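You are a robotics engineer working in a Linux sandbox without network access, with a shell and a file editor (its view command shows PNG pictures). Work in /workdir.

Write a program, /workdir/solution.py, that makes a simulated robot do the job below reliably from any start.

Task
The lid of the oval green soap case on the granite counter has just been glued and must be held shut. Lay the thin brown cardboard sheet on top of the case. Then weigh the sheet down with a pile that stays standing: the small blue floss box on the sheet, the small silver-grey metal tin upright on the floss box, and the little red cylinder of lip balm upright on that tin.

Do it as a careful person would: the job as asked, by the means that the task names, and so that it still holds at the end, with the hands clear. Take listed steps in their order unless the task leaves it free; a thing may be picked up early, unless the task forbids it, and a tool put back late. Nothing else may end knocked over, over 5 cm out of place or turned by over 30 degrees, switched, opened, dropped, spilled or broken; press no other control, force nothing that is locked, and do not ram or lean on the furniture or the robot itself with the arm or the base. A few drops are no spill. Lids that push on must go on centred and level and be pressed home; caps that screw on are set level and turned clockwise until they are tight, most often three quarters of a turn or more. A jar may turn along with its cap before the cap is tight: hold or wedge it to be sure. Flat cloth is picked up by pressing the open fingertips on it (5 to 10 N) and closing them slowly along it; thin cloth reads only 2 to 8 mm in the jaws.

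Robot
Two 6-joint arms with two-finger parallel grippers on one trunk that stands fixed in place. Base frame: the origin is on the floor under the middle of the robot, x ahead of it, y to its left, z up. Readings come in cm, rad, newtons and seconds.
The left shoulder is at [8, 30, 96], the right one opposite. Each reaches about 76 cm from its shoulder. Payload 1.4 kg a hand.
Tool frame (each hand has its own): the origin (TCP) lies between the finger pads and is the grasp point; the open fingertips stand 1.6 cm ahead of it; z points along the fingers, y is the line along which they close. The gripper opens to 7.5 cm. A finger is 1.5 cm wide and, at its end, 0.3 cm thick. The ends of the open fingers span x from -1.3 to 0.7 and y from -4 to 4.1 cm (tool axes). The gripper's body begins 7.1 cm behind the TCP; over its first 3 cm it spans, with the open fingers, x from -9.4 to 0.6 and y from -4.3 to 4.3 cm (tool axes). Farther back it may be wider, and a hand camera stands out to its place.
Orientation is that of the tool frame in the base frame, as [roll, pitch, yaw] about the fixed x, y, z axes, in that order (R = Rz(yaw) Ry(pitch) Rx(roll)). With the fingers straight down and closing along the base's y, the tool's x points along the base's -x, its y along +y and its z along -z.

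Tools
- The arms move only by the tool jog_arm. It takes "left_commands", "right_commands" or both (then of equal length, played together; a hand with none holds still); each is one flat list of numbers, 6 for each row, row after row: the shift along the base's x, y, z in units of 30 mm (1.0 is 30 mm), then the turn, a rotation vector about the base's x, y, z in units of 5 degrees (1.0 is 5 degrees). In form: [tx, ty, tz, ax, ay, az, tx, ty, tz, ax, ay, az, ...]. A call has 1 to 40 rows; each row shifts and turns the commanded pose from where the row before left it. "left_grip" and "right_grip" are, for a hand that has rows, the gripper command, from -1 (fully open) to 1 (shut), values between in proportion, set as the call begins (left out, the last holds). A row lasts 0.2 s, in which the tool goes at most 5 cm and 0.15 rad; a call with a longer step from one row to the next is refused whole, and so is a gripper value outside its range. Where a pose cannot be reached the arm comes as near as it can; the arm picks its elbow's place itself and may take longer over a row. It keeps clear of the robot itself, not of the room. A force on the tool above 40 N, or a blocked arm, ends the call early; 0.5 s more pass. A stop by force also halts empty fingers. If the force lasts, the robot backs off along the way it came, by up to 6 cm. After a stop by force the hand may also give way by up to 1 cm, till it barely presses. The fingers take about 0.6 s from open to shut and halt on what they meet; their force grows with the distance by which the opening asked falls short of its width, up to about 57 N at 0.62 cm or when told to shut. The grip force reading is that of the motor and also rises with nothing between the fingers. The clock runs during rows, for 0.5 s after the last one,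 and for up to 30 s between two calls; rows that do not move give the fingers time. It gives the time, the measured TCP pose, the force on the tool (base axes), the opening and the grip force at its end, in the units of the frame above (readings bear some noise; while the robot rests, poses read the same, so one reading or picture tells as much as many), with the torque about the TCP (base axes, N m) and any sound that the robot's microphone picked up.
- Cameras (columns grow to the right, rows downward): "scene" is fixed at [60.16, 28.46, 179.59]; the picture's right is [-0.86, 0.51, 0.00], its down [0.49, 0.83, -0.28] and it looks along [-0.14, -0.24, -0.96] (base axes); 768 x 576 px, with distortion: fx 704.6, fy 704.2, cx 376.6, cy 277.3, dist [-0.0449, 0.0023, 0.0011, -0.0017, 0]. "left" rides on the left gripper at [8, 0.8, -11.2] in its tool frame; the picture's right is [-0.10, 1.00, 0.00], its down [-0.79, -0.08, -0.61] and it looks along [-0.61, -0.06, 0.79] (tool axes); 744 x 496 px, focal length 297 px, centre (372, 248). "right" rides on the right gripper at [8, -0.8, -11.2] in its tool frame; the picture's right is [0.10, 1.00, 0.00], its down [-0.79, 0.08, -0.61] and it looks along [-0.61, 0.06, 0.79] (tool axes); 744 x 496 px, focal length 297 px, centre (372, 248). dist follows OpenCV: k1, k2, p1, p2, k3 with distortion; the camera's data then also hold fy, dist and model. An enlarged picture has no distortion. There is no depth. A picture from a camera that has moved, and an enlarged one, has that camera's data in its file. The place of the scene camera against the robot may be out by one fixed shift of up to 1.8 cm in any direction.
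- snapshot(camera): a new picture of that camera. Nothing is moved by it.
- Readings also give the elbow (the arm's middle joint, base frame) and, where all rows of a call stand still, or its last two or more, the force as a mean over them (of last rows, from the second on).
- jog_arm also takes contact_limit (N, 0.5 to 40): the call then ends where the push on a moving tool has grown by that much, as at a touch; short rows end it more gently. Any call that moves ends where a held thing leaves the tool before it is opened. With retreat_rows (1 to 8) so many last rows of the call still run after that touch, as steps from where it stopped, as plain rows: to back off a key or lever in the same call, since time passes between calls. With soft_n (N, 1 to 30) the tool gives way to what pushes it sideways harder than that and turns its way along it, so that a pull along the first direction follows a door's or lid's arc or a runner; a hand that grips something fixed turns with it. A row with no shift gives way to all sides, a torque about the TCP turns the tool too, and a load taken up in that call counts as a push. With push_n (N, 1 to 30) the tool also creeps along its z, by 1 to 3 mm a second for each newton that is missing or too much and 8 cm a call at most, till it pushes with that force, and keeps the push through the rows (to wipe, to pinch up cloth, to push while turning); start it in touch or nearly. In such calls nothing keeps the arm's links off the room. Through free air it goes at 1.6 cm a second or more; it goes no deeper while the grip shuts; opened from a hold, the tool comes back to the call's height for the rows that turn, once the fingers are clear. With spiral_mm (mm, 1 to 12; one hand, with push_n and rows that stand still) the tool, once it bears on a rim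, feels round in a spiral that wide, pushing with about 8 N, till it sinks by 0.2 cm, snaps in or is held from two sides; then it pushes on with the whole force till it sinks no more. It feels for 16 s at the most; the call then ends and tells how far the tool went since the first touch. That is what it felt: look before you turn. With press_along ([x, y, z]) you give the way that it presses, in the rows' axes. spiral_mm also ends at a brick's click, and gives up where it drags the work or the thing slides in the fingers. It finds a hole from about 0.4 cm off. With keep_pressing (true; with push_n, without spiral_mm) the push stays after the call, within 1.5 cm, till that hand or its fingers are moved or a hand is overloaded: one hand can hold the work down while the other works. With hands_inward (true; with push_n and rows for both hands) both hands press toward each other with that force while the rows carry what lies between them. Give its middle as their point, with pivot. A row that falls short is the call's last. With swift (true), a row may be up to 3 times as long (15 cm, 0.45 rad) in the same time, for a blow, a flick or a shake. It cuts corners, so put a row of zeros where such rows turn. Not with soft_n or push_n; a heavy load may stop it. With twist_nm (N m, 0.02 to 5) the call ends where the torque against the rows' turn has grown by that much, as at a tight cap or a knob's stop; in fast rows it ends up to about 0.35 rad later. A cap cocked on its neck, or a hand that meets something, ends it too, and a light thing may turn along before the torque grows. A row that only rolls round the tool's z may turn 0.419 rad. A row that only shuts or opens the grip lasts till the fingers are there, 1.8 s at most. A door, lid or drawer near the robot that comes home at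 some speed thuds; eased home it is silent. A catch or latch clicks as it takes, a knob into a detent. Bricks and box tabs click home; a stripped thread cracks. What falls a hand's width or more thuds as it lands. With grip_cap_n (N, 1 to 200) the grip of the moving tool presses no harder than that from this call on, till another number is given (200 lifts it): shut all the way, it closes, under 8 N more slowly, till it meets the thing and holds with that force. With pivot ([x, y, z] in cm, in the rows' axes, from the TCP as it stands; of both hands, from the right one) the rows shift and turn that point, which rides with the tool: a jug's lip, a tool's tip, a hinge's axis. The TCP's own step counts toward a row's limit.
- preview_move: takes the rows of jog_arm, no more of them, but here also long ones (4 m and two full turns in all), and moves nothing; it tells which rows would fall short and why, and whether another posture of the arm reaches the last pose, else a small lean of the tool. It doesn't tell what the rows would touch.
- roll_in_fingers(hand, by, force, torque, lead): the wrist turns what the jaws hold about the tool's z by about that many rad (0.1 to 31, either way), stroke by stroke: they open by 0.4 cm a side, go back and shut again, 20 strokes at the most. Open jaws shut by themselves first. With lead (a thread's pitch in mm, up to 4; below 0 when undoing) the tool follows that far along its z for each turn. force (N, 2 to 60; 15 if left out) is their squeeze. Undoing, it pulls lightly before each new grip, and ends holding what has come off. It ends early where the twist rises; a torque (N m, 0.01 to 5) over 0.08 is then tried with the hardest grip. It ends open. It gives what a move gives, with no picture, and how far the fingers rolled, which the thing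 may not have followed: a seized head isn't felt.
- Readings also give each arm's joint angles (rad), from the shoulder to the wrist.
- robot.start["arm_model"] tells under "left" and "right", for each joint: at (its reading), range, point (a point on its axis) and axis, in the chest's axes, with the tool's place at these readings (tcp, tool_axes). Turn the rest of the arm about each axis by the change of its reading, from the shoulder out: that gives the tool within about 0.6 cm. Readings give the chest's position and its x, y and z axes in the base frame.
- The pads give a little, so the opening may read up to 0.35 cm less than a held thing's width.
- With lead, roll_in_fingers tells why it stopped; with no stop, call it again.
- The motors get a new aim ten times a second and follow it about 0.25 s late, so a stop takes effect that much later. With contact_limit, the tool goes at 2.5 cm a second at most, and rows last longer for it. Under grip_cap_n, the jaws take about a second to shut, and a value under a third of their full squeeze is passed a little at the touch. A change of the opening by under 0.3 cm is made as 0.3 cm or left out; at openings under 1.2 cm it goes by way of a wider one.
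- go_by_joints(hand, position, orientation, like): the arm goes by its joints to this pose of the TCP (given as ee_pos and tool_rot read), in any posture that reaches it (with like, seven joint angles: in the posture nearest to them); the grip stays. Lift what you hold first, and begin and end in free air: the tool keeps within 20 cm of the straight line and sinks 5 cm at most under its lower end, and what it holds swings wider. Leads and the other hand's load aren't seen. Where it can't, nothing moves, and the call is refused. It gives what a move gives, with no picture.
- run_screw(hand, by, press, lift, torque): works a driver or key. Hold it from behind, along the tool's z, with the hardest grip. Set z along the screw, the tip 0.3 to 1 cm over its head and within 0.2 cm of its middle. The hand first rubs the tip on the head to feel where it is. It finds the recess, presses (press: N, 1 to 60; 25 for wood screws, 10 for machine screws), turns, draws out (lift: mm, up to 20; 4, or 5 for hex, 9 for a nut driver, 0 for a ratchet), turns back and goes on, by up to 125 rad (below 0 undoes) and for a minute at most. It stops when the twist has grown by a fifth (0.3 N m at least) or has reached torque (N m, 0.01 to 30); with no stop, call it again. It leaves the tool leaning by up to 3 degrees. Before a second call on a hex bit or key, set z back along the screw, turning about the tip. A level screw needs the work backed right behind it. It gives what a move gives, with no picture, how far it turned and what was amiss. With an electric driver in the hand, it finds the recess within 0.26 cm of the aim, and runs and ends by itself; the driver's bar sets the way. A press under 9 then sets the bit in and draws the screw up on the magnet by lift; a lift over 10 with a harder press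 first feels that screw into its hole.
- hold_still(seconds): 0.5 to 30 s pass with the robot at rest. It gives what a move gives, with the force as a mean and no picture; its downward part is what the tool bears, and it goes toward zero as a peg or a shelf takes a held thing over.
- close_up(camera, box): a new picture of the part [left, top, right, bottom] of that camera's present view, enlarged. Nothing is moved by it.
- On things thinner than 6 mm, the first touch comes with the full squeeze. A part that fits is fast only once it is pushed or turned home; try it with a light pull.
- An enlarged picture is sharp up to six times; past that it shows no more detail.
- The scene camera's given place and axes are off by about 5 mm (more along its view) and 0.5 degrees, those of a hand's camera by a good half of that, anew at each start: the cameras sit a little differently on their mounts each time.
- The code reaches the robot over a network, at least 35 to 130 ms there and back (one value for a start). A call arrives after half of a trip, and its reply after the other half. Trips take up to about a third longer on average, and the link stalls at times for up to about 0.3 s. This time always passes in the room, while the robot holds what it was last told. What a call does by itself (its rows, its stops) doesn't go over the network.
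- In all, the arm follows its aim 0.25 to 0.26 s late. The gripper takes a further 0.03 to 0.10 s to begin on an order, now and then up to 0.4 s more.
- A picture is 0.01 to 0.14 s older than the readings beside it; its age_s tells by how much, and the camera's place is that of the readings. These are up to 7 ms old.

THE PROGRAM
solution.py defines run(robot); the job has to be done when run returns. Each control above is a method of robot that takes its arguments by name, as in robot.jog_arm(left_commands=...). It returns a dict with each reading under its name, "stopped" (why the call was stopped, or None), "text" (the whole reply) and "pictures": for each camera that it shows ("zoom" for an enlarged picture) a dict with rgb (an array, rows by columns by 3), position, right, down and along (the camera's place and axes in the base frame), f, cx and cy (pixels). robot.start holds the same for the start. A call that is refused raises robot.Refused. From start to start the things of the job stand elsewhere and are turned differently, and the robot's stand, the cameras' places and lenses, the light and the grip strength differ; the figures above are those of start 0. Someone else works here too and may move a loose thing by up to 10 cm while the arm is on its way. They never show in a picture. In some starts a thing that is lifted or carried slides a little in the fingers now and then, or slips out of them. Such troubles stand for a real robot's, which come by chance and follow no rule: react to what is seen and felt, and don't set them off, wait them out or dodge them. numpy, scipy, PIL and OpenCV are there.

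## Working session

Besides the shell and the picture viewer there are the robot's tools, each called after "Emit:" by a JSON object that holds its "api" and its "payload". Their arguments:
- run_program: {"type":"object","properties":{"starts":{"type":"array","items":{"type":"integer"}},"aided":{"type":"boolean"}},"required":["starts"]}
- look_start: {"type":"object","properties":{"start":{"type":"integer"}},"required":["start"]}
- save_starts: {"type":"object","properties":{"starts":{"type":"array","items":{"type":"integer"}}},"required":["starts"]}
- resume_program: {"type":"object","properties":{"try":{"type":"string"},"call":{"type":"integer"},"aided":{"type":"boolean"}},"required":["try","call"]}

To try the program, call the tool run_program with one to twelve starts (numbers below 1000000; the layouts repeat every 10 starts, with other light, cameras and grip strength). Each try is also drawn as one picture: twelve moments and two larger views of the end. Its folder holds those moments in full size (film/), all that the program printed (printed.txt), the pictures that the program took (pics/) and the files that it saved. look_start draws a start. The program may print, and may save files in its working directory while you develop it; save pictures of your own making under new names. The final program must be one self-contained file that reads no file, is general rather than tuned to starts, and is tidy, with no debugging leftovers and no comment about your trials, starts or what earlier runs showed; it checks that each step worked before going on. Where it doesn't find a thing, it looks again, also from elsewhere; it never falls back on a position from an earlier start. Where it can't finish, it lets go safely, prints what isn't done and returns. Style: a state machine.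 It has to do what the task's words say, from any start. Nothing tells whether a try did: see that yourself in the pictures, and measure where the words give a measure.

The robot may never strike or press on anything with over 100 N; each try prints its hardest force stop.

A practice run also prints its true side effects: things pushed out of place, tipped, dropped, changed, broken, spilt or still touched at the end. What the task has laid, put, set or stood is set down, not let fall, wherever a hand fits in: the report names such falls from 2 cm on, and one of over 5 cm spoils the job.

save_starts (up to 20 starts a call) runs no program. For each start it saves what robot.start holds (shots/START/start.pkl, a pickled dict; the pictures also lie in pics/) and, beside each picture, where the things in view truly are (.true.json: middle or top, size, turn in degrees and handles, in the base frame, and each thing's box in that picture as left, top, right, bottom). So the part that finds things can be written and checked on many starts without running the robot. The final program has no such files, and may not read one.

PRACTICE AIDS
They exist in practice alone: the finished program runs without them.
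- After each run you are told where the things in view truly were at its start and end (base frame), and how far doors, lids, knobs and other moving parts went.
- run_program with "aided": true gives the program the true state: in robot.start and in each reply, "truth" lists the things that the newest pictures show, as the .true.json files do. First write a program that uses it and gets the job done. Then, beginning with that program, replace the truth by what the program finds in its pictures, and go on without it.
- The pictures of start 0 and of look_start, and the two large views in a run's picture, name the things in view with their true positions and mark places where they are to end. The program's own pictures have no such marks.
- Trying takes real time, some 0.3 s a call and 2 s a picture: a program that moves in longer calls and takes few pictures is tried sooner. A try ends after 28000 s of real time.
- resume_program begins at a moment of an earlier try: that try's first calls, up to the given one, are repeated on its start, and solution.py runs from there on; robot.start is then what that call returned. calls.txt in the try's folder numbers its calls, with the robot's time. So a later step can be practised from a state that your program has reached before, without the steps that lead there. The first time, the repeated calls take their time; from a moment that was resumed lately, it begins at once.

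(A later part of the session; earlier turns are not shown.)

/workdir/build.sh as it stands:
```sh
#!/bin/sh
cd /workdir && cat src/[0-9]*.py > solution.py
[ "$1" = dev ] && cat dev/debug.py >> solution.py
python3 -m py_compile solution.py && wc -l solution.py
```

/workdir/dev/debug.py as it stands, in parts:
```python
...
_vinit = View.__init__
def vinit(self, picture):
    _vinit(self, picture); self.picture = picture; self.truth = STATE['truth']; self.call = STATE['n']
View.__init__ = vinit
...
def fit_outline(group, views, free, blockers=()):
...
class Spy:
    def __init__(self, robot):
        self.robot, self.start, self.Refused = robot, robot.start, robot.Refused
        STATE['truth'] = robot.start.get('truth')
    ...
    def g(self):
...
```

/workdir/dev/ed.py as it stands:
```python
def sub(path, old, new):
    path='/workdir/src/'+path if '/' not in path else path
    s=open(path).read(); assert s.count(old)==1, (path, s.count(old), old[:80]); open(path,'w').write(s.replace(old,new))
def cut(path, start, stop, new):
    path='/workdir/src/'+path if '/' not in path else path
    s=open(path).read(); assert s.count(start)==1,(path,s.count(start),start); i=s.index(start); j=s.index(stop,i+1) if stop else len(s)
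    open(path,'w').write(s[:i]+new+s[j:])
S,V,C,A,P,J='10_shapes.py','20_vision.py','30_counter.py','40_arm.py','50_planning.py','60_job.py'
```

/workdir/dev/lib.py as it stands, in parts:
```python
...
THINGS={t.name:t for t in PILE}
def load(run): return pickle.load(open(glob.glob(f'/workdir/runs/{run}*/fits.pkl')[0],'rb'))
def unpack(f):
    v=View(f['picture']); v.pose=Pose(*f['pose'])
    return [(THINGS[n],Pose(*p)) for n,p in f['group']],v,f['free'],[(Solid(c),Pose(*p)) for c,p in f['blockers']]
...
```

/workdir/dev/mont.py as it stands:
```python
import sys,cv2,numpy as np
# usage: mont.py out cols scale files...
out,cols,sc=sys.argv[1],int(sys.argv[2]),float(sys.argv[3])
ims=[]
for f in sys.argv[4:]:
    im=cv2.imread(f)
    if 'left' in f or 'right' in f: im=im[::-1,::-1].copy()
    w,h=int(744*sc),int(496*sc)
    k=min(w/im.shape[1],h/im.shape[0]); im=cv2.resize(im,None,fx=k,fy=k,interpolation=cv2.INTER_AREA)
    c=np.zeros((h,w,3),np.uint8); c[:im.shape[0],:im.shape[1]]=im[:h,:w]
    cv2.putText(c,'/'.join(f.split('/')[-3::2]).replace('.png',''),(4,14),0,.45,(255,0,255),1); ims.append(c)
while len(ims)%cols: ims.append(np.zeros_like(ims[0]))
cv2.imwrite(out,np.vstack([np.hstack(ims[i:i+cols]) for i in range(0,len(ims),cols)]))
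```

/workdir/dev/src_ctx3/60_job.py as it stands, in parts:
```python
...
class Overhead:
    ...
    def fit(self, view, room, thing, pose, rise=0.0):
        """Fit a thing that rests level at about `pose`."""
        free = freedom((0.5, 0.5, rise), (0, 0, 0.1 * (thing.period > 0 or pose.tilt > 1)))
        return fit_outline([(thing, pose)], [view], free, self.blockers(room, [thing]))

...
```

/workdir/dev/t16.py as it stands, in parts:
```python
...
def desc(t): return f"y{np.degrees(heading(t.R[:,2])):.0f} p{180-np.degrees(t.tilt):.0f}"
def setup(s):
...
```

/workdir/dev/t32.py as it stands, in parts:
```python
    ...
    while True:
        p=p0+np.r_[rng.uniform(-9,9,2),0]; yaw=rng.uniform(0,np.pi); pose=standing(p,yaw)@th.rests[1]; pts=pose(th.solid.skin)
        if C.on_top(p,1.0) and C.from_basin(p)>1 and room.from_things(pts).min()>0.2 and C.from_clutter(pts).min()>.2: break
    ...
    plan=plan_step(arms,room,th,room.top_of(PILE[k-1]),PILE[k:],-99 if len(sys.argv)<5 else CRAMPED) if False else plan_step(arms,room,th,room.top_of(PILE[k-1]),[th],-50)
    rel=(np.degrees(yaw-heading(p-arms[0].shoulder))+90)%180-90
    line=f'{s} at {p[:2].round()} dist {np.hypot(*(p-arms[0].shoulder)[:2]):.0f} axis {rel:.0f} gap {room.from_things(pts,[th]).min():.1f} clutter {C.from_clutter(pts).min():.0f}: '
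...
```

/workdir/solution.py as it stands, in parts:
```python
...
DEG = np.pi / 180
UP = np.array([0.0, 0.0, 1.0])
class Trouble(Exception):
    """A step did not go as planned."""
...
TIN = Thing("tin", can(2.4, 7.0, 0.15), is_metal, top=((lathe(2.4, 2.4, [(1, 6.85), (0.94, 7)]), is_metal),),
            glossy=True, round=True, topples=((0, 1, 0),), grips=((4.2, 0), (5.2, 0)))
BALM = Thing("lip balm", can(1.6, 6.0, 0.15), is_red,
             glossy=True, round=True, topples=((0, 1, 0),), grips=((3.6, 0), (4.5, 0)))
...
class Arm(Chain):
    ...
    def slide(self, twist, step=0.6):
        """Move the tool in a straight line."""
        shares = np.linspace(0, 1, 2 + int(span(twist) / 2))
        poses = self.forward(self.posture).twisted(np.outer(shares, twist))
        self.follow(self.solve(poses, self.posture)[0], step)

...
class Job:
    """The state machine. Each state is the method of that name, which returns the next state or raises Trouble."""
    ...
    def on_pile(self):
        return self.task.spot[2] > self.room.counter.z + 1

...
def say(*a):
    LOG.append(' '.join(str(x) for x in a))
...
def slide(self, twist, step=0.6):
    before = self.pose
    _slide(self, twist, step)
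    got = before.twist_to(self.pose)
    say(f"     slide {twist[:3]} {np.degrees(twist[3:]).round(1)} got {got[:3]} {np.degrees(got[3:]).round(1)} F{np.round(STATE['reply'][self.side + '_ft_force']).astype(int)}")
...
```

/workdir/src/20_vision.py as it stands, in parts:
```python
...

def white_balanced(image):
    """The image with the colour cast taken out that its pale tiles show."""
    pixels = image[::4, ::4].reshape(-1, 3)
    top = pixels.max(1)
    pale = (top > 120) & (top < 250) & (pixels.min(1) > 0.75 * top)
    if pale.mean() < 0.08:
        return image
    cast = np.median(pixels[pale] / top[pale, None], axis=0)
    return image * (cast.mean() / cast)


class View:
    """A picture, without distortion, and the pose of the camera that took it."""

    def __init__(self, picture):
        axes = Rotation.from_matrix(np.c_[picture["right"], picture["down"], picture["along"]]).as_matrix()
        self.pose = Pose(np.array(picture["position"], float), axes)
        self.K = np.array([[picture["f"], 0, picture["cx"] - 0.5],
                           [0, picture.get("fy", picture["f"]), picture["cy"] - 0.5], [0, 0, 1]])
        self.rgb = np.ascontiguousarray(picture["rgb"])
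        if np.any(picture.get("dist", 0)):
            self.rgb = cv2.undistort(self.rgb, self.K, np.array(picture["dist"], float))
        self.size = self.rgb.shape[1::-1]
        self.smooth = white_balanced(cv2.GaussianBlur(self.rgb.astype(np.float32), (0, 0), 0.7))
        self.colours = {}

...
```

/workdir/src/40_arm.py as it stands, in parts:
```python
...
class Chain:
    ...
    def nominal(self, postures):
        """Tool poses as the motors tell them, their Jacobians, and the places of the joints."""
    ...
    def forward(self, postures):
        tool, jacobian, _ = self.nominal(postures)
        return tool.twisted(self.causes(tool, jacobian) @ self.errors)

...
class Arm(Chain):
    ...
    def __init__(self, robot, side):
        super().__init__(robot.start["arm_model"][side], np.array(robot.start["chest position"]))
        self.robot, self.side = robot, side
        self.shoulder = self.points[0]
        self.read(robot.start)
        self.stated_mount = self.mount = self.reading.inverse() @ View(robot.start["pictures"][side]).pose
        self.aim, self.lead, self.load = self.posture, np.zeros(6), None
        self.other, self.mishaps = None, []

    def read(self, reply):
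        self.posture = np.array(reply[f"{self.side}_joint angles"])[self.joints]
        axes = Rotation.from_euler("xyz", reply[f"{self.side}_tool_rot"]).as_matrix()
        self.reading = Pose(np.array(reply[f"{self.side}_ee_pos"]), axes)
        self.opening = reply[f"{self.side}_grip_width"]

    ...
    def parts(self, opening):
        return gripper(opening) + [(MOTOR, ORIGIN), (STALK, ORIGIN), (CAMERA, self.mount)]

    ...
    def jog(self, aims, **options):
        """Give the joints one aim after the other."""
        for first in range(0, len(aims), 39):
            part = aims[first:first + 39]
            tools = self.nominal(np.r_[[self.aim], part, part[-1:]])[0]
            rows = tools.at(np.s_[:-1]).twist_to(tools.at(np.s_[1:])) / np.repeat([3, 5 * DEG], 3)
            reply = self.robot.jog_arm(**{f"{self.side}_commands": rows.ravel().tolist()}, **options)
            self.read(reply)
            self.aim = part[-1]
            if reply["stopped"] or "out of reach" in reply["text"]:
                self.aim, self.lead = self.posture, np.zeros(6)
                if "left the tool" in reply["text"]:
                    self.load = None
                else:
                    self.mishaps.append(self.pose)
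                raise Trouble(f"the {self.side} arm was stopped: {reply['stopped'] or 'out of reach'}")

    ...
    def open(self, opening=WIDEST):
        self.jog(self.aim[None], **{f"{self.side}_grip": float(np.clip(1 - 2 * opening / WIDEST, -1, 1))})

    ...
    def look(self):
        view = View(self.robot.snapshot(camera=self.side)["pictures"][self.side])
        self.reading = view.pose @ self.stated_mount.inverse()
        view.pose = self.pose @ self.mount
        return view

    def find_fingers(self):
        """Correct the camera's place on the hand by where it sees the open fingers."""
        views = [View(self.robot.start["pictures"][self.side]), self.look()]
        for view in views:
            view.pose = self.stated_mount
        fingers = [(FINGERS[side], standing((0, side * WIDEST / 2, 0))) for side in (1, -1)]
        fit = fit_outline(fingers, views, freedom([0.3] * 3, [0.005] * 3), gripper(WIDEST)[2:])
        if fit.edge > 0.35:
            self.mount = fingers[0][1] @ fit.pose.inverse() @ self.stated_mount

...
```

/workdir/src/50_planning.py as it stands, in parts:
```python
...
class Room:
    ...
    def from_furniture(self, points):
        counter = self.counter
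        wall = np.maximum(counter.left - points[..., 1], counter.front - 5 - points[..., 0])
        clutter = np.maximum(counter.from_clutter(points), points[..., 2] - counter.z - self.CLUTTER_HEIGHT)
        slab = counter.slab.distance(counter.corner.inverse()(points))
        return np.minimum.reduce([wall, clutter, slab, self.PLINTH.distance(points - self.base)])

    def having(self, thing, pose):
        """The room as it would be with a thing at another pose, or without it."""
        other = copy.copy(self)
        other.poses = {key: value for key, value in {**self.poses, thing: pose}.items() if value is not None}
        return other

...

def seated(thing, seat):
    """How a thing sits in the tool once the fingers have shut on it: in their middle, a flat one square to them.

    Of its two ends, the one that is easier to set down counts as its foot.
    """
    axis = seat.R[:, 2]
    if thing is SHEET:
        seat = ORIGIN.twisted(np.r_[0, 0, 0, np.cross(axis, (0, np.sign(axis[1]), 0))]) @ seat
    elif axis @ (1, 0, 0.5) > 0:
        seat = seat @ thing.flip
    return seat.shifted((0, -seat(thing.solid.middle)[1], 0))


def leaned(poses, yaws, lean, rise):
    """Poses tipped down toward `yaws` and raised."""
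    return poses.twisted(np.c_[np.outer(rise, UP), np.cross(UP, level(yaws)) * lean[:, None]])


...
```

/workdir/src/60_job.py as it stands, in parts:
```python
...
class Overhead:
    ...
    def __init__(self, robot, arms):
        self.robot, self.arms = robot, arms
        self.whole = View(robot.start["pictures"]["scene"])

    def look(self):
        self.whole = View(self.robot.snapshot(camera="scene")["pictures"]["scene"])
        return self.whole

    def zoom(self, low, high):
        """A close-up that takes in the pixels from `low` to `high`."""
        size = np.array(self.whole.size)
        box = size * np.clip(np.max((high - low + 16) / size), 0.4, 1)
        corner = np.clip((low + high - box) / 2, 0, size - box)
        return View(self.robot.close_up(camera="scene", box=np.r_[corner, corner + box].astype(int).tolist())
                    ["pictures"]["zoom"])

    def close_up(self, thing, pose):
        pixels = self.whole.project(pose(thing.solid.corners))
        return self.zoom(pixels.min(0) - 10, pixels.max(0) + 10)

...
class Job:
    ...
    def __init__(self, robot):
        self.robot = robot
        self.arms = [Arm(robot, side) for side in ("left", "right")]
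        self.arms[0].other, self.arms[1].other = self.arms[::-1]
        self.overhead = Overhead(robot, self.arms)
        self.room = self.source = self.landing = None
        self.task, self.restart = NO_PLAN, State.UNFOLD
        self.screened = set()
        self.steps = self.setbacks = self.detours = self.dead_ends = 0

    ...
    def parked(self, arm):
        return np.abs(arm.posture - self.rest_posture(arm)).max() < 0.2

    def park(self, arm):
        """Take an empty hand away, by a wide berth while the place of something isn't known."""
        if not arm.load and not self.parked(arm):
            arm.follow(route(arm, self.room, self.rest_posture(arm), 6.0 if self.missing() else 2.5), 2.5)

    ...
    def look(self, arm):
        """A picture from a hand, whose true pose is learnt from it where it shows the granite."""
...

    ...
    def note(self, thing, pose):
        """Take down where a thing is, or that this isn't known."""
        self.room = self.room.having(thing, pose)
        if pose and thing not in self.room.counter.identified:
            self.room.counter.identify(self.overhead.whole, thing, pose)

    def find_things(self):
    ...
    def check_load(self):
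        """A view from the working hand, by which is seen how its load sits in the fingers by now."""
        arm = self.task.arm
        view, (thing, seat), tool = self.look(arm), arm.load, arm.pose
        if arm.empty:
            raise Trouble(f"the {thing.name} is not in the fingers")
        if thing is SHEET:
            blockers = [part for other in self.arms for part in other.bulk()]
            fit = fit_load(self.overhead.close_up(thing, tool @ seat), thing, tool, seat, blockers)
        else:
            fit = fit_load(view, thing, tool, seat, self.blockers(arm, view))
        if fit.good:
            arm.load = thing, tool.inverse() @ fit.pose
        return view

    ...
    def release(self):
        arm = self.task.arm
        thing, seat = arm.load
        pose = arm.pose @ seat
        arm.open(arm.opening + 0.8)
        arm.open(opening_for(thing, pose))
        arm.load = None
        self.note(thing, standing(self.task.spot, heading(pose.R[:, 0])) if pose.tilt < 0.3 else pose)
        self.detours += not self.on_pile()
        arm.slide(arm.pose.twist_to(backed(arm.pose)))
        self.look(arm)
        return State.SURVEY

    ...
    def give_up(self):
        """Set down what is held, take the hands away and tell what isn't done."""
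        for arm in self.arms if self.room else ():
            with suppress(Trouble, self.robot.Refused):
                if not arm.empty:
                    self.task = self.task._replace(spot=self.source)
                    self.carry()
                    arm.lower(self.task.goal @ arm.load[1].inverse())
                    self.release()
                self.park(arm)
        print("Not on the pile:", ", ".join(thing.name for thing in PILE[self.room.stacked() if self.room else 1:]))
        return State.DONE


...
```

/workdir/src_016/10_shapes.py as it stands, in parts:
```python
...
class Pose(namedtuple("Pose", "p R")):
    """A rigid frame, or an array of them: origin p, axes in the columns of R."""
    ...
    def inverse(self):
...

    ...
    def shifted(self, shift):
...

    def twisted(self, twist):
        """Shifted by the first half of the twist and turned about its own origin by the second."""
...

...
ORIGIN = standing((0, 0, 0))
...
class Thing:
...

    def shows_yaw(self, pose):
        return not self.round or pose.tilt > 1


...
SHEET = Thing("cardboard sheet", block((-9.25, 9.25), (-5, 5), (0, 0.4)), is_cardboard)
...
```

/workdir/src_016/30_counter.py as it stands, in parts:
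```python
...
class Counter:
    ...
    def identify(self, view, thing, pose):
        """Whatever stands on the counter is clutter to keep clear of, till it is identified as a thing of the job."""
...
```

```bash
cd /workdir && tail -22 runs/017_start210/log.txt | cut -c1-170; ls runs/017_start210/film; python3 - <<'EOF'
exec(open('/workdir/dev/t16.py').read())
arms,room,S=setup(0); a=arms[0]
J=pickle.load(open('/workdir/runs/017_start210/joints.pkl','rb'))
for side,state,ld,before,aim,lead,after in J[-5:]:
    t=a.forward(before); print(side,state,np.degrees(before).round(),t.p,desc(t),'->',np.degrees(after).round())
print(np.degrees(a.low),np.degrees(a.high))
EOF
```

```text
     slide [-0.   -0.11 -0.91] [-0.1 -0.2 -0.1] got [-0.1  -0.32 -0.73] [-0.2 -0.7 -0.4] F[0 1 1]
     slide [ 0.06  0.08 -0.47] [0.  0.3 0.2] got [ 0.21  0.22 -0.25] [-0.  -0.2  0.5] F[-3  0  2]
     slide [-0.   -0.   -0.32] [ 0.  0. -0.] got [ 0.1   0.01 -0.1 ] [-0.  -0.1  0. ] F[-2 -1  2]
   locate left ok doubt 0.06 d[-0.   -0.01  0.01] r[ 0. -0.  0.]
   load#907 t=861 at [56.8 20.6 88.9] d[ 0.2  0.1 -0.2] r4 e0.55 c0.00 BAD tilt 86 w4.7 g11.3 true 88 [ 0.1 -1.6 -0.7]
   fit#914 hand floss boxx1 d[-0.01  0.02  0.06] r[ 0.  0. -0.] e0.85 c0.00 v0.19 BAD
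RELEASE call 438 t=861
     slide [-4.76  3.86  3.38] [0. 0. 0.] got [-4.5   3.8   3.95] [ 0.1 -0.8 -0.1] F[ 4 -1  0]
   locate left ok doubt 0.07 d[-0.   -0.01  0.  ] r[-0.  0. -0.]
SURVEY call 442 t=868
   fit#917 zoom lip balmx1 d[ 0. -0.  0.] r[0. 0. 0.] e0.88 c1.00 v1.00
   fit#918 zoom tinx1 d[0.18 0.09 0.  ] r[ 0.  -0.  -1.6] e0.49 c0.70 v1.00
   fit#919 zoom floss boxx1 d[-0. -0.  0.] r[ 0.  0. -0.] e0.97 c0.75 v1.00
   fit#920 zoom floss boxx1 d[-0.05  0.28  0.  ] r[0. 0. 0.] e0.50 c0.76 v1.00
PLAN call 447 t=873
  tin left merit -1.77 yaw -37 pitch 45 spot [57.92 31.08 85.17] goal tilt 0 grip [-0.94 -0.34  1.8 ]
REACH call 447 t=873
   !! stopped stopped in row 27 (left hand): the arm was blocked; the commanded pose is now the measured one
   !! at [42.64 26.73 96.57] opening 6.0 over counter 11.4
  TROUBLE the left arm was stopped: stopped in row 27 (left hand): the arm was blocked; the commanded pose is now the measured one
GIVE_UP call 449 t=913
{'jog_arm': [165.0, 1136.0], 'snapshotl': [68.0, 57.0], 'snapshotr': [17.0, 18.0], 'snapshots': [97.0, 136.0], 'close_ups': [103.0, 119.0]}
00_0s.png
01_213s.png
02_435s.png
03_494s.png
04_598s.png
05_656s.png
06_711s.png
07_770s.png
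08_826s.png
09_844s.png
10_854s.png
11_919s.png
left release [  3.  26. 113. -13.  59. -56.] [57.4 22.2 89.1] y-39 p60 -> [  3.  26. 113. -13.  59. -56.]
left release [  3.  26. 113. -13.  59. -56.] [57.4 22.2 89.1] y-39 p60 -> [ -3.  13. 121.  -7.  54. -61.]
left survey [ -3.  13. 121.  -7.  54. -61.] [52.9 25.9 92.9] y-39 p60 -> [ -6. -35. 121.  66.  86.  -6.]
left reach [ -6. -35. 121.  66.  86.  -6.] [ 24.3  31.2 102. ] y-2 p28 -> [ -6. -35. 121.  66.  86.  -6.]
left give_up [-18.   0. 126.  24.  55.  99.] [43.4 28.  96.9] y-38 p45 -> [ -6. -34. 121.  66.  87.  -7.]
[-146.3  -86.3   31.   -86.3    3.7 -116.3] [171.3 116.3 173.3  86.3 176.3 116.3]
```

```bash
cd /workdir && python3 dev/mont.py dev/m.png 2 0.9 runs/017_start210/film/11_919s.png runs/017_start210/film/00_0s.png start0/pics/000_scene.png start0/pics/000_left.png; python3 - <<'EOF'
exec(open('/workdir/dev/t16.py').read())
arms,room,S=setup(0); a=arms[0]
q=np.radians([-18,0,126,24,55,99.]); t,_,piv=a.nominal(q); print(piv, t.p, t.R, (t@a.mount).p)
for n,(so,po) in zip('f f r r rail motor stalk cam'.split(),a.parts(6.)): c=(t@po)(so.corners); print(n,c.min(0),c.max(0))
EOF
```

```text
[[  6.   30.   91.9]
 [  7.9  30.6  96. ]
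 [  7.9  30.6 122.4]
 [ 30.1  37.8 112.8]
 [ 36.9  40.  108.4]
 [ 35.6  37.5 103.9]] [43.5 28.4 97.1] [[ 0.1 -0.8  0.6]
 [-0.8 -0.4 -0.4]
 [ 0.6 -0.4 -0.7]] [ 37.3  26.1 109.3]
f [36.6 26.1 94.4] [42.  33.8 99.8]
f [42.6 28.6 96.9] [ 47.   36.2 103.2]
r [34.1 27.7 93. ] [ 38.4  37.9 101.3]
r [40.9 31.1 96.5] [ 45.2  41.2 104.8]
rail [33.9 28.1 93.6] [ 44.3  41.6 105.8]
motor [24.3 33.2 98.9] [ 40.4  47.  116.7]
stalk [ 35.4  26.6 104. ] [ 38.8  35.3 110.8]
cam [ 35.3  24.5 108.8] [ 38.5  27.4 111.6]
```

View /workdir/dev/m.png

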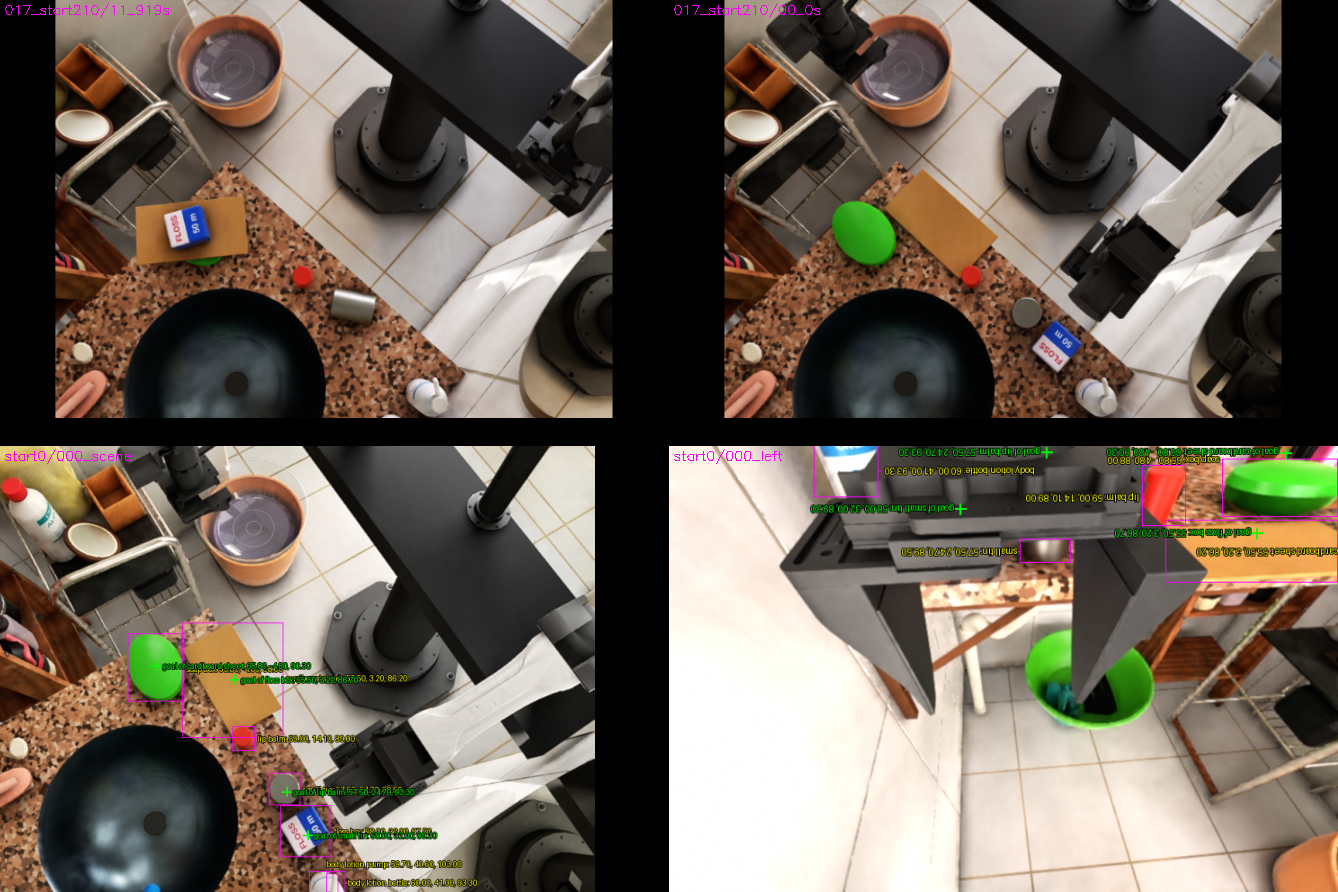

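```bash
cd /workdir && python3 - <<'EOF'
import glob,pickle,numpy as np
out=[]
for f in sorted(glob.glob('/workdir/runs/01[4-7]*/counter.pkl')):
    c=pickle.load(open(f,'rb')); out.append('%.1f'%(c['left']-c['right']-13.75))
print(' '.join(out))
EOF
cat > /tmp/e4.py <<'EOF'
exec(open('/workdir/dev/ed.py').read())
sub(P,"        wall = np.maximum(counter.left - points[..., 1], counter.front - 5 - points[..., 0])\n","        wall = counter.left - points[..., 1]\n")
cut(V,"def white_balanced(image):","class View:",'''def white_gains(picture):
    """Gains that take a camera's colour cast out, by the commonest bright colour in a picture: that of the tiles."""
    pixels = cv2.GaussianBlur(picture["rgb"].astype(np.float32), (0, 0), 1.5)[::3, ::3].reshape(-1, 3)
    pixels = pixels[(pixels.max(1) < 250) & (pixels.min(1) > 30)]
    hues = np.log(pixels[:, ::2] / pixels[:, 1:2])
    counts, reds, blues = np.histogram2d(*hues.T, bins=100, range=[(-1, 1)] * 2, weights=pixels.mean(1) ** 3)
    i, j = np.unravel_index(cv2.GaussianBlur(counts, (0, 0), 1.0).argmax(), counts.shape)
    tiles = pixels[np.linalg.norm(hues - (reds[i] + 0.01, blues[j] + 0.01), axis=1) < 0.05]
    tiles = np.median(tiles[tiles[:, 1] >= np.median(tiles[:, 1])], axis=0)
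    return np.clip(tiles.mean(), 190, 230) / tiles


''')
sub(V,"    def __init__(self, picture):\n","    def __init__(self, picture, gains):\n")
sub(V,"white_balanced(cv2.GaussianBlur(self.rgb.astype(np.float32), (0, 0), 0.7))","cv2.GaussianBlur(self.rgb.astype(np.float32), (0, 0), 0.7) * gains")
sub(A,'''        self.stated_mount = self.mount = self.reading.inverse() @ View(robot.start["pictures"][side]).pose
''','''        self.gains = white_gains(robot.start["pictures"][side])
        self.first_view = View(robot.start["pictures"][side], self.gains)
        self.stated_mount = self.mount = self.reading.inverse() @ self.first_view.pose
''')
sub(A,'''["pictures"][self.side])
        self.reading''','''["pictures"][self.side], self.gains)
        self.reading''')
sub(A,'''[View(self.robot.start["pictures"][self.side]), self.look()]''','''[self.first_view, self.look()]''')
sub(J,'''        self.whole = View(robot.start["pictures"]["scene"])
''','''        self.gains = white_gains(robot.start["pictures"]["scene"])
        self.whole = View(robot.start["pictures"]["scene"], self.gains)
''')
sub(J,'''["pictures"]["scene"])
        return self.whole''','''["pictures"]["scene"], self.gains)
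        return self.whole''')
sub(J,'''        return View(self.robot.close_up(camera="scene", box=np.r_[corner, corner + box].astype(int).tolist())
                    ["pictures"]["zoom"])
''','''        reply = self.robot.close_up(camera="scene", box=np.r_[corner, corner + box].astype(int).tolist())
        return View(reply["pictures"]["zoom"], self.gains)
''')
# which end is up
cut(P,"def seated(","def leaned(",'''def seated(thing, seat):
    """How a thing sits in the tool once the fingers have shut on it: in their middle, a flat one square to them."""
    if thing is SHEET:
        axis = seat.R[:, 2]
        seat = ORIGIN.twisted(np.r_[0, 0, 0, np.cross(axis, (0, np.sign(axis[1]), 0))]) @ seat
    return seat.shifted((0, -seat(thing.solid.middle)[1], 0))


''')
sub(S,'''    def shows_yaw(self, pose):''','''    def fallen_from(self, before, pose):
        """A pose, with ends that look alike told apart: the top of a thing falls away from where it stood."""
        away = pose(self.solid.middle) - before(self.solid.middle) + 10 * before.R[:, 2]
        return pose @ self.flip if pose.tilt > 1 and away[:2] @ pose.R[:2, 2] < 0 else pose

    def shows_yaw(self, pose):''')
sub(A,'''                    self.load = None
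                else:''','''                    self.opening = 0.0
                else:''')
sub(J,"        self.screened = set()\n","        self.screened, self.last_seen = set(), {}\n")
sub(J,'''        self.room = self.room.having(thing, pose)
        if pose and thing not in self.room.counter.identified:
            self.room.counter.identify(self.overhead.whole, thing, pose)
''','''        if pose:
            pose = self.last_seen[thing] = thing.fallen_from(self.last_seen.get(thing, pose), pose)
            if thing not in self.room.counter.identified:
                self.room.counter.identify(self.overhead.whole, thing, pose)
        self.room = self.room.having(thing, pose)
''')
sub(J,'''        pose = arm.pose @ seat
        arm.open(arm.opening + 0.8)''','''        pose = self.last_seen[thing] = arm.pose @ seat
        arm.open(arm.opening + 0.8)''')
sub(J,'''        if arm.empty:
            arm.load = None
            arm.mishaps''','''        if arm.empty:
            if arm.load:
                self.last_seen[task.thing], arm.load = arm.pose @ arm.load[1], None
            arm.mishaps''')
sub(J,'''                    self.release()
                self.park(arm)
''','''                    self.release()
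            with suppress(Trouble, self.robot.Refused):
                self.park(arm)
''')
sub(J,"        if not arm.load and not self.parked(arm):","        if arm.empty and not self.parked(arm):")
D='/workdir/dev/'
sub(D+'debug.py',"def vinit(self, picture):\n    _vinit(self, picture); self.picture = picture;","def vinit(self, picture, gains):\n    _vinit(self, picture, gains); picture['gains'] = gains; self.picture = picture;")
sub(D+'lib.py',"THINGS=","_vi=View.__init__\nView.__init__=lambda self,picture,gains=None:_vi(self,picture,gains if gains is not None else picture['gains'] if 'gains' in picture else white_gains(picture))\nTHINGS=")
EOF
python3 /tmp/e4.py && ./build.sh dev; cat dev/t8.py
```

```text
41.9 41.4 42.0 42.0 39.1 41.9 42.2 41.8 42.6 43.0 41.7 42.0 42.3 41.9 38.8 40.0 42.2 41.3 41.8 42.3 39.4 39.6
1935 solution.py
exec(open('/workdir/dev/lib.py').read())
N={'soap case':'soap box','tin':'small tin'}
for s in map(int,sys.argv[1:]):
    d=pickle.load(open(f'shots/{s}/start.pkl','rb')); T={t['name']:t for t in json.load(open(f'shots/{s}/pics/000_scene.true.json'))['things']}
    v=View(d['pictures']['scene']); S_=T['cardboard sheet']['centre']
    room=Room(Counter([v],86,(28,-25),(100,70)))
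    line=f'{s}:'; t0=time.time(); e0=None
    for th in (SHEET,CASE,FLOSS,TIN,BALM):
        t=T[N.get(th.name,th.name)]
        fits=search(v,th,room.spots(th),room.solids())
        if not fits: line+='| NONE'; continue
        f=fits[0]; e=f.pose.p[:2]-t['centre'][:2]; room.poses[th]=f.pose
        if e0 is None: e0=e
        if np.hypot(*(e-e0))>1 or f.pose.tilt>.1 or not f.good or f.pose.p[2]>86.1: line+=f" | {th.name} {e-e0} z{f.pose.p[2]:.1f} tilt{f.pose.tilt:.1f} e{f.edge:.2f} c{f.colour:.2f} rank {[k for k,g in enumerate(fits) if g.pose.tilt<.1 and np.hypot(*(g.pose.p[:2]-t['centre'][:2]-e0))<1]}"
    print(line,round(time.time()-t0,1),end='; ' if '|' not in line else '\n')
```

```bash
cd /workdir && cat > dev/t35.py <<'EOF'
exec(open('/workdir/dev/lib.py').read())
# re-fit recorded views with per-camera gains: colour/edge then and now
for run in sys.argv[1:]:
    F=load(run); pics=[];
    for f in F:
        if not any(f['picture'] is p for p in pics): pics.append(f['picture'])
    hand=[f for f in F if f['group'][0][0]=='finger']; G={'scene':white_gains([p for p in pics if p['rgb'].shape[1]==768][0])}
    for side,f in zip(('left','right'),hand): G[side]=white_gains(f['picture'])
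    print(run,{k:v.round(2) for k,v in G.items()},G['left'].dtype); st={}
    for k,f in enumerate(F):
        n=f['group'][0][0]
        if n not in THINGS or len(f['group'])>1 or f['fit'][3]<.5 or f['fit'][1]<.45 or f['kind']=='scene' and k%4: continue
        cam='scene' if f['kind']!='hand' else 'left' if abs(f['picture']['position'][1]-30)<abs(f['picture']['position'][1]+30)-18 else None
        if not cam or k%2: continue
        f['picture']['gains']=G[cam]; g,v,free,bl=unpack(f); fit=fit_outline([(g[0][0],Pose(*f['fit'][0]))],[v],free,bl)
        st.setdefault((n,f['kind']),[]).append((f['fit'][1],fit.edge,f['fit'][2],fit.colour))
    print('   '+' | '.join(f"{n[:5]}/{k[0]} e{np.mean(a,0)[0]:.2f}>{np.mean(a,0)[1]:.2f} c{np.mean(a,0)[2]:.2f}>{np.mean(a,0)[3]:.2f} min{np.min(a,0)[3]:.2f}".replace('0.','.') for (n,k),a in sorted(st.items())))
EOF
(python3 dev/t35.py 017_start210 016_start200 016_start205 016_start207 > /tmp/a.txt 2>&1 & python3 dev/t8.py $(ls shots | sort -n) > /tmp/b.txt 2>&1; wait; cat /tmp/a.txt /tmp/b.txt)
```

```text
017_start210 {'scene': array([0.93, 1.01, 1.07], dtype=float32), 'left': array([0.83, 1.2 , 1.47], dtype=float32), 'right': array([1.04, 1.04, 1.05], dtype=float32)} float32
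   cardb/h e.63>.91 c.00>.84 min.35 | cardb/s e.90>.89 c.94>.94 min.92 | cardb/z e.87>.87 c.99>.98 min.95 | floss/h e.80>.81 c.74>.94 min.85 | floss/s e.71>.71 c.75>.75 min.69 | floss/z e.72>.72 c.75>.75 min.73 | lip b/h e.83>.87 c1.00>.98 min.87 | lip b/s e.87>.88 c1.00>1.00 min1.00 | lip b/z e.89>.91 c1.00>1.00 min1.00 | soap /h e.64>.65 c.81>.91 min.85 | soap /s e1.00>1.00 c1.00>1.00 min1.00 | soap /z e.66>.64 c1.00>1.00 min1.00 | tin/h e.75>.69 c.00>.88 min.55 | tin/s e.76>.75 c.98>.97 min.91 | tin/z e.57>.57 c.90>.90 min.70
016_start200 {'scene': array([1.  , 1.05, 1.07], dtype=float32), 'left': array([0.92, 1.03, 1.09], dtype=float32), 'right': array([1.23, 1.29, 1.34], dtype=float32)} float32
   cardb/h e.87>.87 c.71>.70 min.41 | cardb/s e.80>.80 c.97>.97 min.90 | cardb/z e.70>.72 c.97>.97 min.91 | floss/h e.83>.84 c.97>.97 min.84 | floss/s e.69>.70 c.79>.80 min.75 | floss/z e.57>.56 c.79>.79 min.75 | lip b/h e.83>.83 c.94>.95 min.89 | lip b/s e.90>.91 c1.00>1.00 min1.00 | lip b/z e.88>.87 c1.00>1.00 min1.00 | soap /s e.96>.95 c1.00>1.00 min1.00 | soap /z e.61>.61 c1.00>1.00 min1.00 | tin/h e.75>.71 c.69>.69 min.53 | tin/s e.77>.77 c1.00>1.00 min1.00 | tin/z e.53>.50 c.90>.89 min.63
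016_start205 {'scene': array([1.01, 0.99, 0.99], dtype=float32), 'left': array([1.1 , 1.07, 1.08], dtype=float32), 'right': array([1.03, 1.02, 1.03], dtype=float32)} float32
   cardb/h e.98>.98 c.98>.98 min.97 | cardb/s e.81>.81 c.92>.92 min.85 | cardb/z e.75>.76 c.97>.97 min.95 | floss/h e.74>.75 c.91>.91 min.76 | floss/s e.83>.83 c.73>.73 min.59 | floss/z e.78>.78 c.74>.74 min.73 | lip b/h e.89>.90 c.98>.98 min.95 | lip b/s e.89>.89 c1.00>1.00 min.98 | lip b/z e.86>.85 c1.00>1.00 min1.00 | soap /s e.96>.94 c1.00>1.00 min1.00 | soap /z e.58>.58 c1.00>1.00 min1.00 | tin/h e.64>.63 c.91>.89 min.87 | tin/s e.85>.85 c1.00>1.00 min1.00 | tin/z e.86>.87 c1.00>1.00 min1.00
016_start207 {'scene': array([0.98, 1.  , 1.03], dtype=float32), 'left': array([1.03, 1.06, 1.11], dtype=float32), 'right': array([1.01, 1.07, 1.13], dtype=float32)} float32
   cardb/h e.93>.92 c.94>.95 min.80 | cardb/s e.87>.88 c.96>.96 min.88 | cardb/z e.85>.86 c.99>.99 min.95 | floss/h e.80>.80 c.91>.91 min.73 | floss/s e.63>.63 c.75>.74 min.69 | floss/z e.55>.55 c.74>.74 min.72 | lip b/h e.89>.89 c1.00>1.00 min.99 | lip b/s e.83>.83 c1.00>1.00 min1.00 | lip b/z e.98>.98 c1.00>1.00 min1.00 | soap /h e.67>.67 c.95>.95 min.90 | soap /s e.97>.97 c1.00>1.00 min1.00 | soap /z e.96>.96 c1.00>1.00 min1.00 | tin/h e.69>.69 c.89>.86 min.75 | tin/s e.78>.79 c1.00>1.00 min1.00 | tin/z e.70>.70 c1.00>1.00 min1.00
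0: 4.0; 1: 6.1; 2: 6.3; 3: | floss box [-0.29 -0.2 ] z89.1 tilt1.6 e0.56 c0.72 rank [2] 4.5
4: 4.4; 5: 4.6; 6: 6.5; 7: 4.2; 8: | floss box [32.12  7.58] z88.9 tilt1.6 e0.34 c0.49 rank [] 2.4
9: 3.2; 10: 3.2; 11: 3.5; 12: 3.5; 13: | floss box [ 0.36 -0.44] z89.1 tilt1.6 e0.61 c0.69 rank [4] 3.6
14: 3.5; 15: | floss box [ 0.05 -0.53] z88.9 tilt1.6 e0.49 c0.65 rank [1] 3.7
16: | tin [ 6.14 16.19] z86.0 tilt0.0 e0.52 c0.87 rank [] 3.2
17: 3.9; 18: | floss box [31.69  6.68] z88.9 tilt1.6 e0.38 c0.71 rank [] 3.0
19: 3.0; 20: 3.8; 21: 3.8; 22: 3.5; 23: | floss box [-0.42  0.63] z89.1 tilt1.6 e0.56 c0.59 rank [] 2.6
24: 2.6; 25: 2.8; 26: | tin [11.54 15.99] z86.0 tilt0.0 e0.51 c0.87 rank [3] 3.2
27: | floss box [29.49  1.98] z89.1 tilt1.6 e0.47 c0.81 rank [2] 3.1
28: 2.7; 29: 3.3; 30: 3.3; 32: 3.0; 34: 3.3; 35: 3.0; 36: | tin [11.78 14.27] z86.0 tilt0.0 e0.58 c0.93 rank [1] 3.6
37: 3.2; 39: 3.2; 40: 3.3; 46: | tin [11.82 15.25] z86.0 tilt0.0 e0.66 c0.89 rank [4] 3.5
49: 3.1; 
```

```bash
cd /workdir && sed -i 's/yaw=rng.uniform(0,np.pi)/yaw=rng.uniform(0,2*np.pi)/; s/rel=(np.degrees(yaw-heading(p-arms\[0\].shoulder))+90)%180-90/rel=(np.degrees(yaw-heading(p-arms[0].shoulder))+180)%360-180/' dev/t32.py && (timeout 575 python3 dev/t32.py tin 1 20 > /tmp/a.txt 2>&1 & timeout 575 python3 dev/t16.py 0 3 4 5 8 9 2 6 > /tmp/b.txt 2>&1; wait; cat /tmp/a.txt /tmp/b.txt)
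```

```text
0 at [58. 33.] dist 52 axis 49 gap 6.0 clutter 2: l -2.8 relay hold p145 h5.2 b1.0 y45 p56 42s
1 at [49. 41.] dist 44 axis 94 gap 6.0 clutter 8: l -1.5 direct hold p80 h4.2 b1.0 y-0 p31 5s
2 at [55. 27.] dist 49 axis -162 gap 6.0 clutter 7: l -0.9 relay hold p50 h1.8 b0.3 y15 p40 69s
3 at [53. 29.] dist 47 axis -10 gap 6.0 clutter 11: l -2.9 direct hold p100 h4.2 b1.0 y34 p14 7s
4 at [56. 35.] dist 50 axis -94 gap 0.6 clutter 15: l -2.2 direct hold p90 h4.2 b1.0 y1 p20 9s
5 at [40. 32.] dist 35 axis -117 gap 6.0 clutter 8: l -0.9 direct hold p50 h4.2 b1.0 y54 p41 5s
6 at [47. 34.] dist 41 axis 164 gap 6.0 clutter 7: l -0.9 relay hold p50 h1.8 b0.3 y-10 p40 69s
7 at [50. 38.] dist 44 axis 92 gap 6.0 clutter 7: l -3.2 direct hold p100 h4.2 b1.0 y57 p14 5s
8 at [56. 43.] dist 52 axis -84 gap 6.0 clutter 2: l -1.0 direct hold p70 h4.2 b1.0 y67 p28 4s
9 at [63. 21.] dist 58 axis -138 gap 2.2 clutter 13: l -1.1 relay hold p50 h1.8 b1.0 y21 p41 74s
0 at [63. 32.] dist 57 axis -124 gap 6.0 clutter 4: l -2.0 direct hold p70 h5.2 b1.0 y32 p22 2s
1 at [47. 41.] dist 43 axis 61 gap 6.0 clutter 9: l -1.5 direct hold p90 h4.2 b1.0 y-14 p20 3s
2 at [51. 26.] dist 45 axis 160 gap 6.0 clutter 9: l -1.0 relay hold p50 h1.8 b0.3 y-25 p40 67s
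3 at [54. 36.] dist 48 axis 63 gap 6.0 clutter 4: l -2.3 relay hold p120 h1.8 b1.0 y54 p31 39s
4 at [54. 38.] dist 49 axis 155 gap 4.2 clutter 13: l -1.2 relay hold p50 h1.8 b0.3 y-16 p40 37s
5 at [48. 32.] dist 42 axis -102 gap 6.0 clutter 7: l -1.4 direct hold p80 h4.2 b1.0 y37 p14 2s
6 at [49. 32.] dist 43 axis -78 gap 6.0 clutter 8: l -1.9 direct hold p90 h5.2 b1.0 y15 p10 3s
7 at [51. 33.] dist 45 axis -34 gap 4.8 clutter 12: l -2.5 direct hold p90 h4.2 b0.3 y60 p10 3s
8 at [65. 40.] dist 59 axis 18 gap 6.0 clutter 2: l -2.8 relay hold p145 h4.2 b1.0 y28 p55 19s
9 at [56. 27.] dist 50 axis 110 gap 6.0 clutter 8: l -1.8 direct hold p80 h4.2 b1.0 y-3 p31 2s
20 of 20
0: |  r -1.7 [ 7.5 -5. ] y0 p78 > y53 p87 10s |  l -1.5 [2.3 1.2] y0 p65 > y-30 p65 1s |  l -0.4 [4.2 0. ] y-8 p70 > y-30 p70 6s |  r -0.4 [3.6 0. ] y30 p70 > y23 p70 6s
3: |  r -1.8 [ 7.5 -5. ] y10 p78 > y56 p87 7s |  l -0.9 [2.3 0. ] y41 p60 > y-27 p60 5s |  l -0.9 [4.2 0. ] y4 p60 > y-27 p60 4s |  r -0.4 [3.6 0. ] y30 p75 > y26 p75 7s
4: |  r -1.6 [ 7.5 -5. ] y20 p78 > y55 p87 7s |  l -0.8 [2.3 0. ] y-14 p55 > y-20 p55 4s |  l -0.7 [5.2 0. ] y60 p50 > y-20 p50 4s |  l -0.3 [3.6 0. ] y0 p60 > y-20 p60 6s
5: |  r -2.3 [ 7.5 -5. ] y0 p78 > y59 p87 7s |  l -1.2 [2.3 0. ] y-16 p50 > y-31 p50 3s |  l -0.2 [4.2 0. ] y-29 p55 > y-31 p55 4s |  l -0.3 [3.6 0. ] y10 p60 > y-31 p60 6s
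8: |  l -1.6 [ 7.5 -5. ] y0 p78 > y6 p87 10s |  l -0.7 [2.3 0. ] y-21 p55 > y-24 p55 5s |  l -0.2 [4.2 0. ] y24 p55 > y-24 p55 3s |  l -0.3 [3.6 0. ] y-20 p65 > y-24 p65 7s
9: |  r -1.6 [ 7.5 -5. ] y0 p78 > y42 p87 12s | ASIDE floss box l -2.0 [2.3 1.2] y-10 p80 > y6 p80 35s |  r -0.9 [2.3 0. ] y6 p65 > y22 p65 11s |  r -0.7 [4.2 0. ] y26 p80 > y22 p80 9s |  r -0.5 [3.6 0. ] y30 p80 > y22 p80 8s
2: |  r -2.2 [ 7.5 -5. ] y10 p78 > y66 p87 10s | ASIDE tin l -0.3 [4.2 0. ] y18 p50 > y-30 p50 54s |  l -1.2 [2.3 1.2] y2 p65 > y-31 p65 2s |  l -0.3 [4.2 0. ] y-20 p60 > y-31 p60 5s |  r -0.2 [3.6 0. ] y30 p60 > y26 p60 4s
6: |  r -2.5 [ 7.5 -5. ] y0 p78 > y72 p87 6s | ASIDE tin l -0.2 [4.2 0. ] y-16 p50 > y-20 p50 50s |  l -0.6 [2.3 0. ] y5 p50 > y-13 p50 3s |  l -0.1 [4.2 0. ] y-20 p50 > y-33 p50 4s |  l -0.2 [3.6 0. ] y-20 p50 > y-33 p50 3s
```

```bash
cd /workdir && cat > dev/hook_topple.py <<'EOF'


# ======== practice hook: tip the tin and the balm over once, to practise taking them up again
_grasp2, DONE_ONCE = Job.grasp, set()
def grasp2(self):
    out = _grasp2(self); arm, thing = self.task.arm, self.task.thing
    if thing in (TIN, BALM) and thing not in DONE_ONCE and self.on_pile():
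        DONE_ONCE.add(thing)
        pinch = arm.pose.R[:, 1]; ahead = np.cross(pinch, UP); ahead *= np.sign(ahead @ arm.pose.R[:, 2])
        arm.slide(np.r_[0, 0, 0, np.cross(UP, ahead) * 38 * DEG], 1.0)
        low = (arm.pose @ arm.load[1])(thing.solid.corners)[:, 2].min() - self.room.counter.z
        arm.slide(np.r_[0, 0, 0.2 - low, 0, 0, 0])
        arm.open(); arm.opening = 0.0
        if thing is TIN and 40 < self.room.counter.front < 46:
            say('  !! HOOK pretends the other end is the top'); arm.load = thing, arm.load[1] @ thing.flip
        raise Trouble('hook: tipped it over')
    return out
Job.grasp = grasp2
EOF
./build.sh dev && cat dev/hook_topple.py >> solution.py
```

```text
1935 solution.py
```

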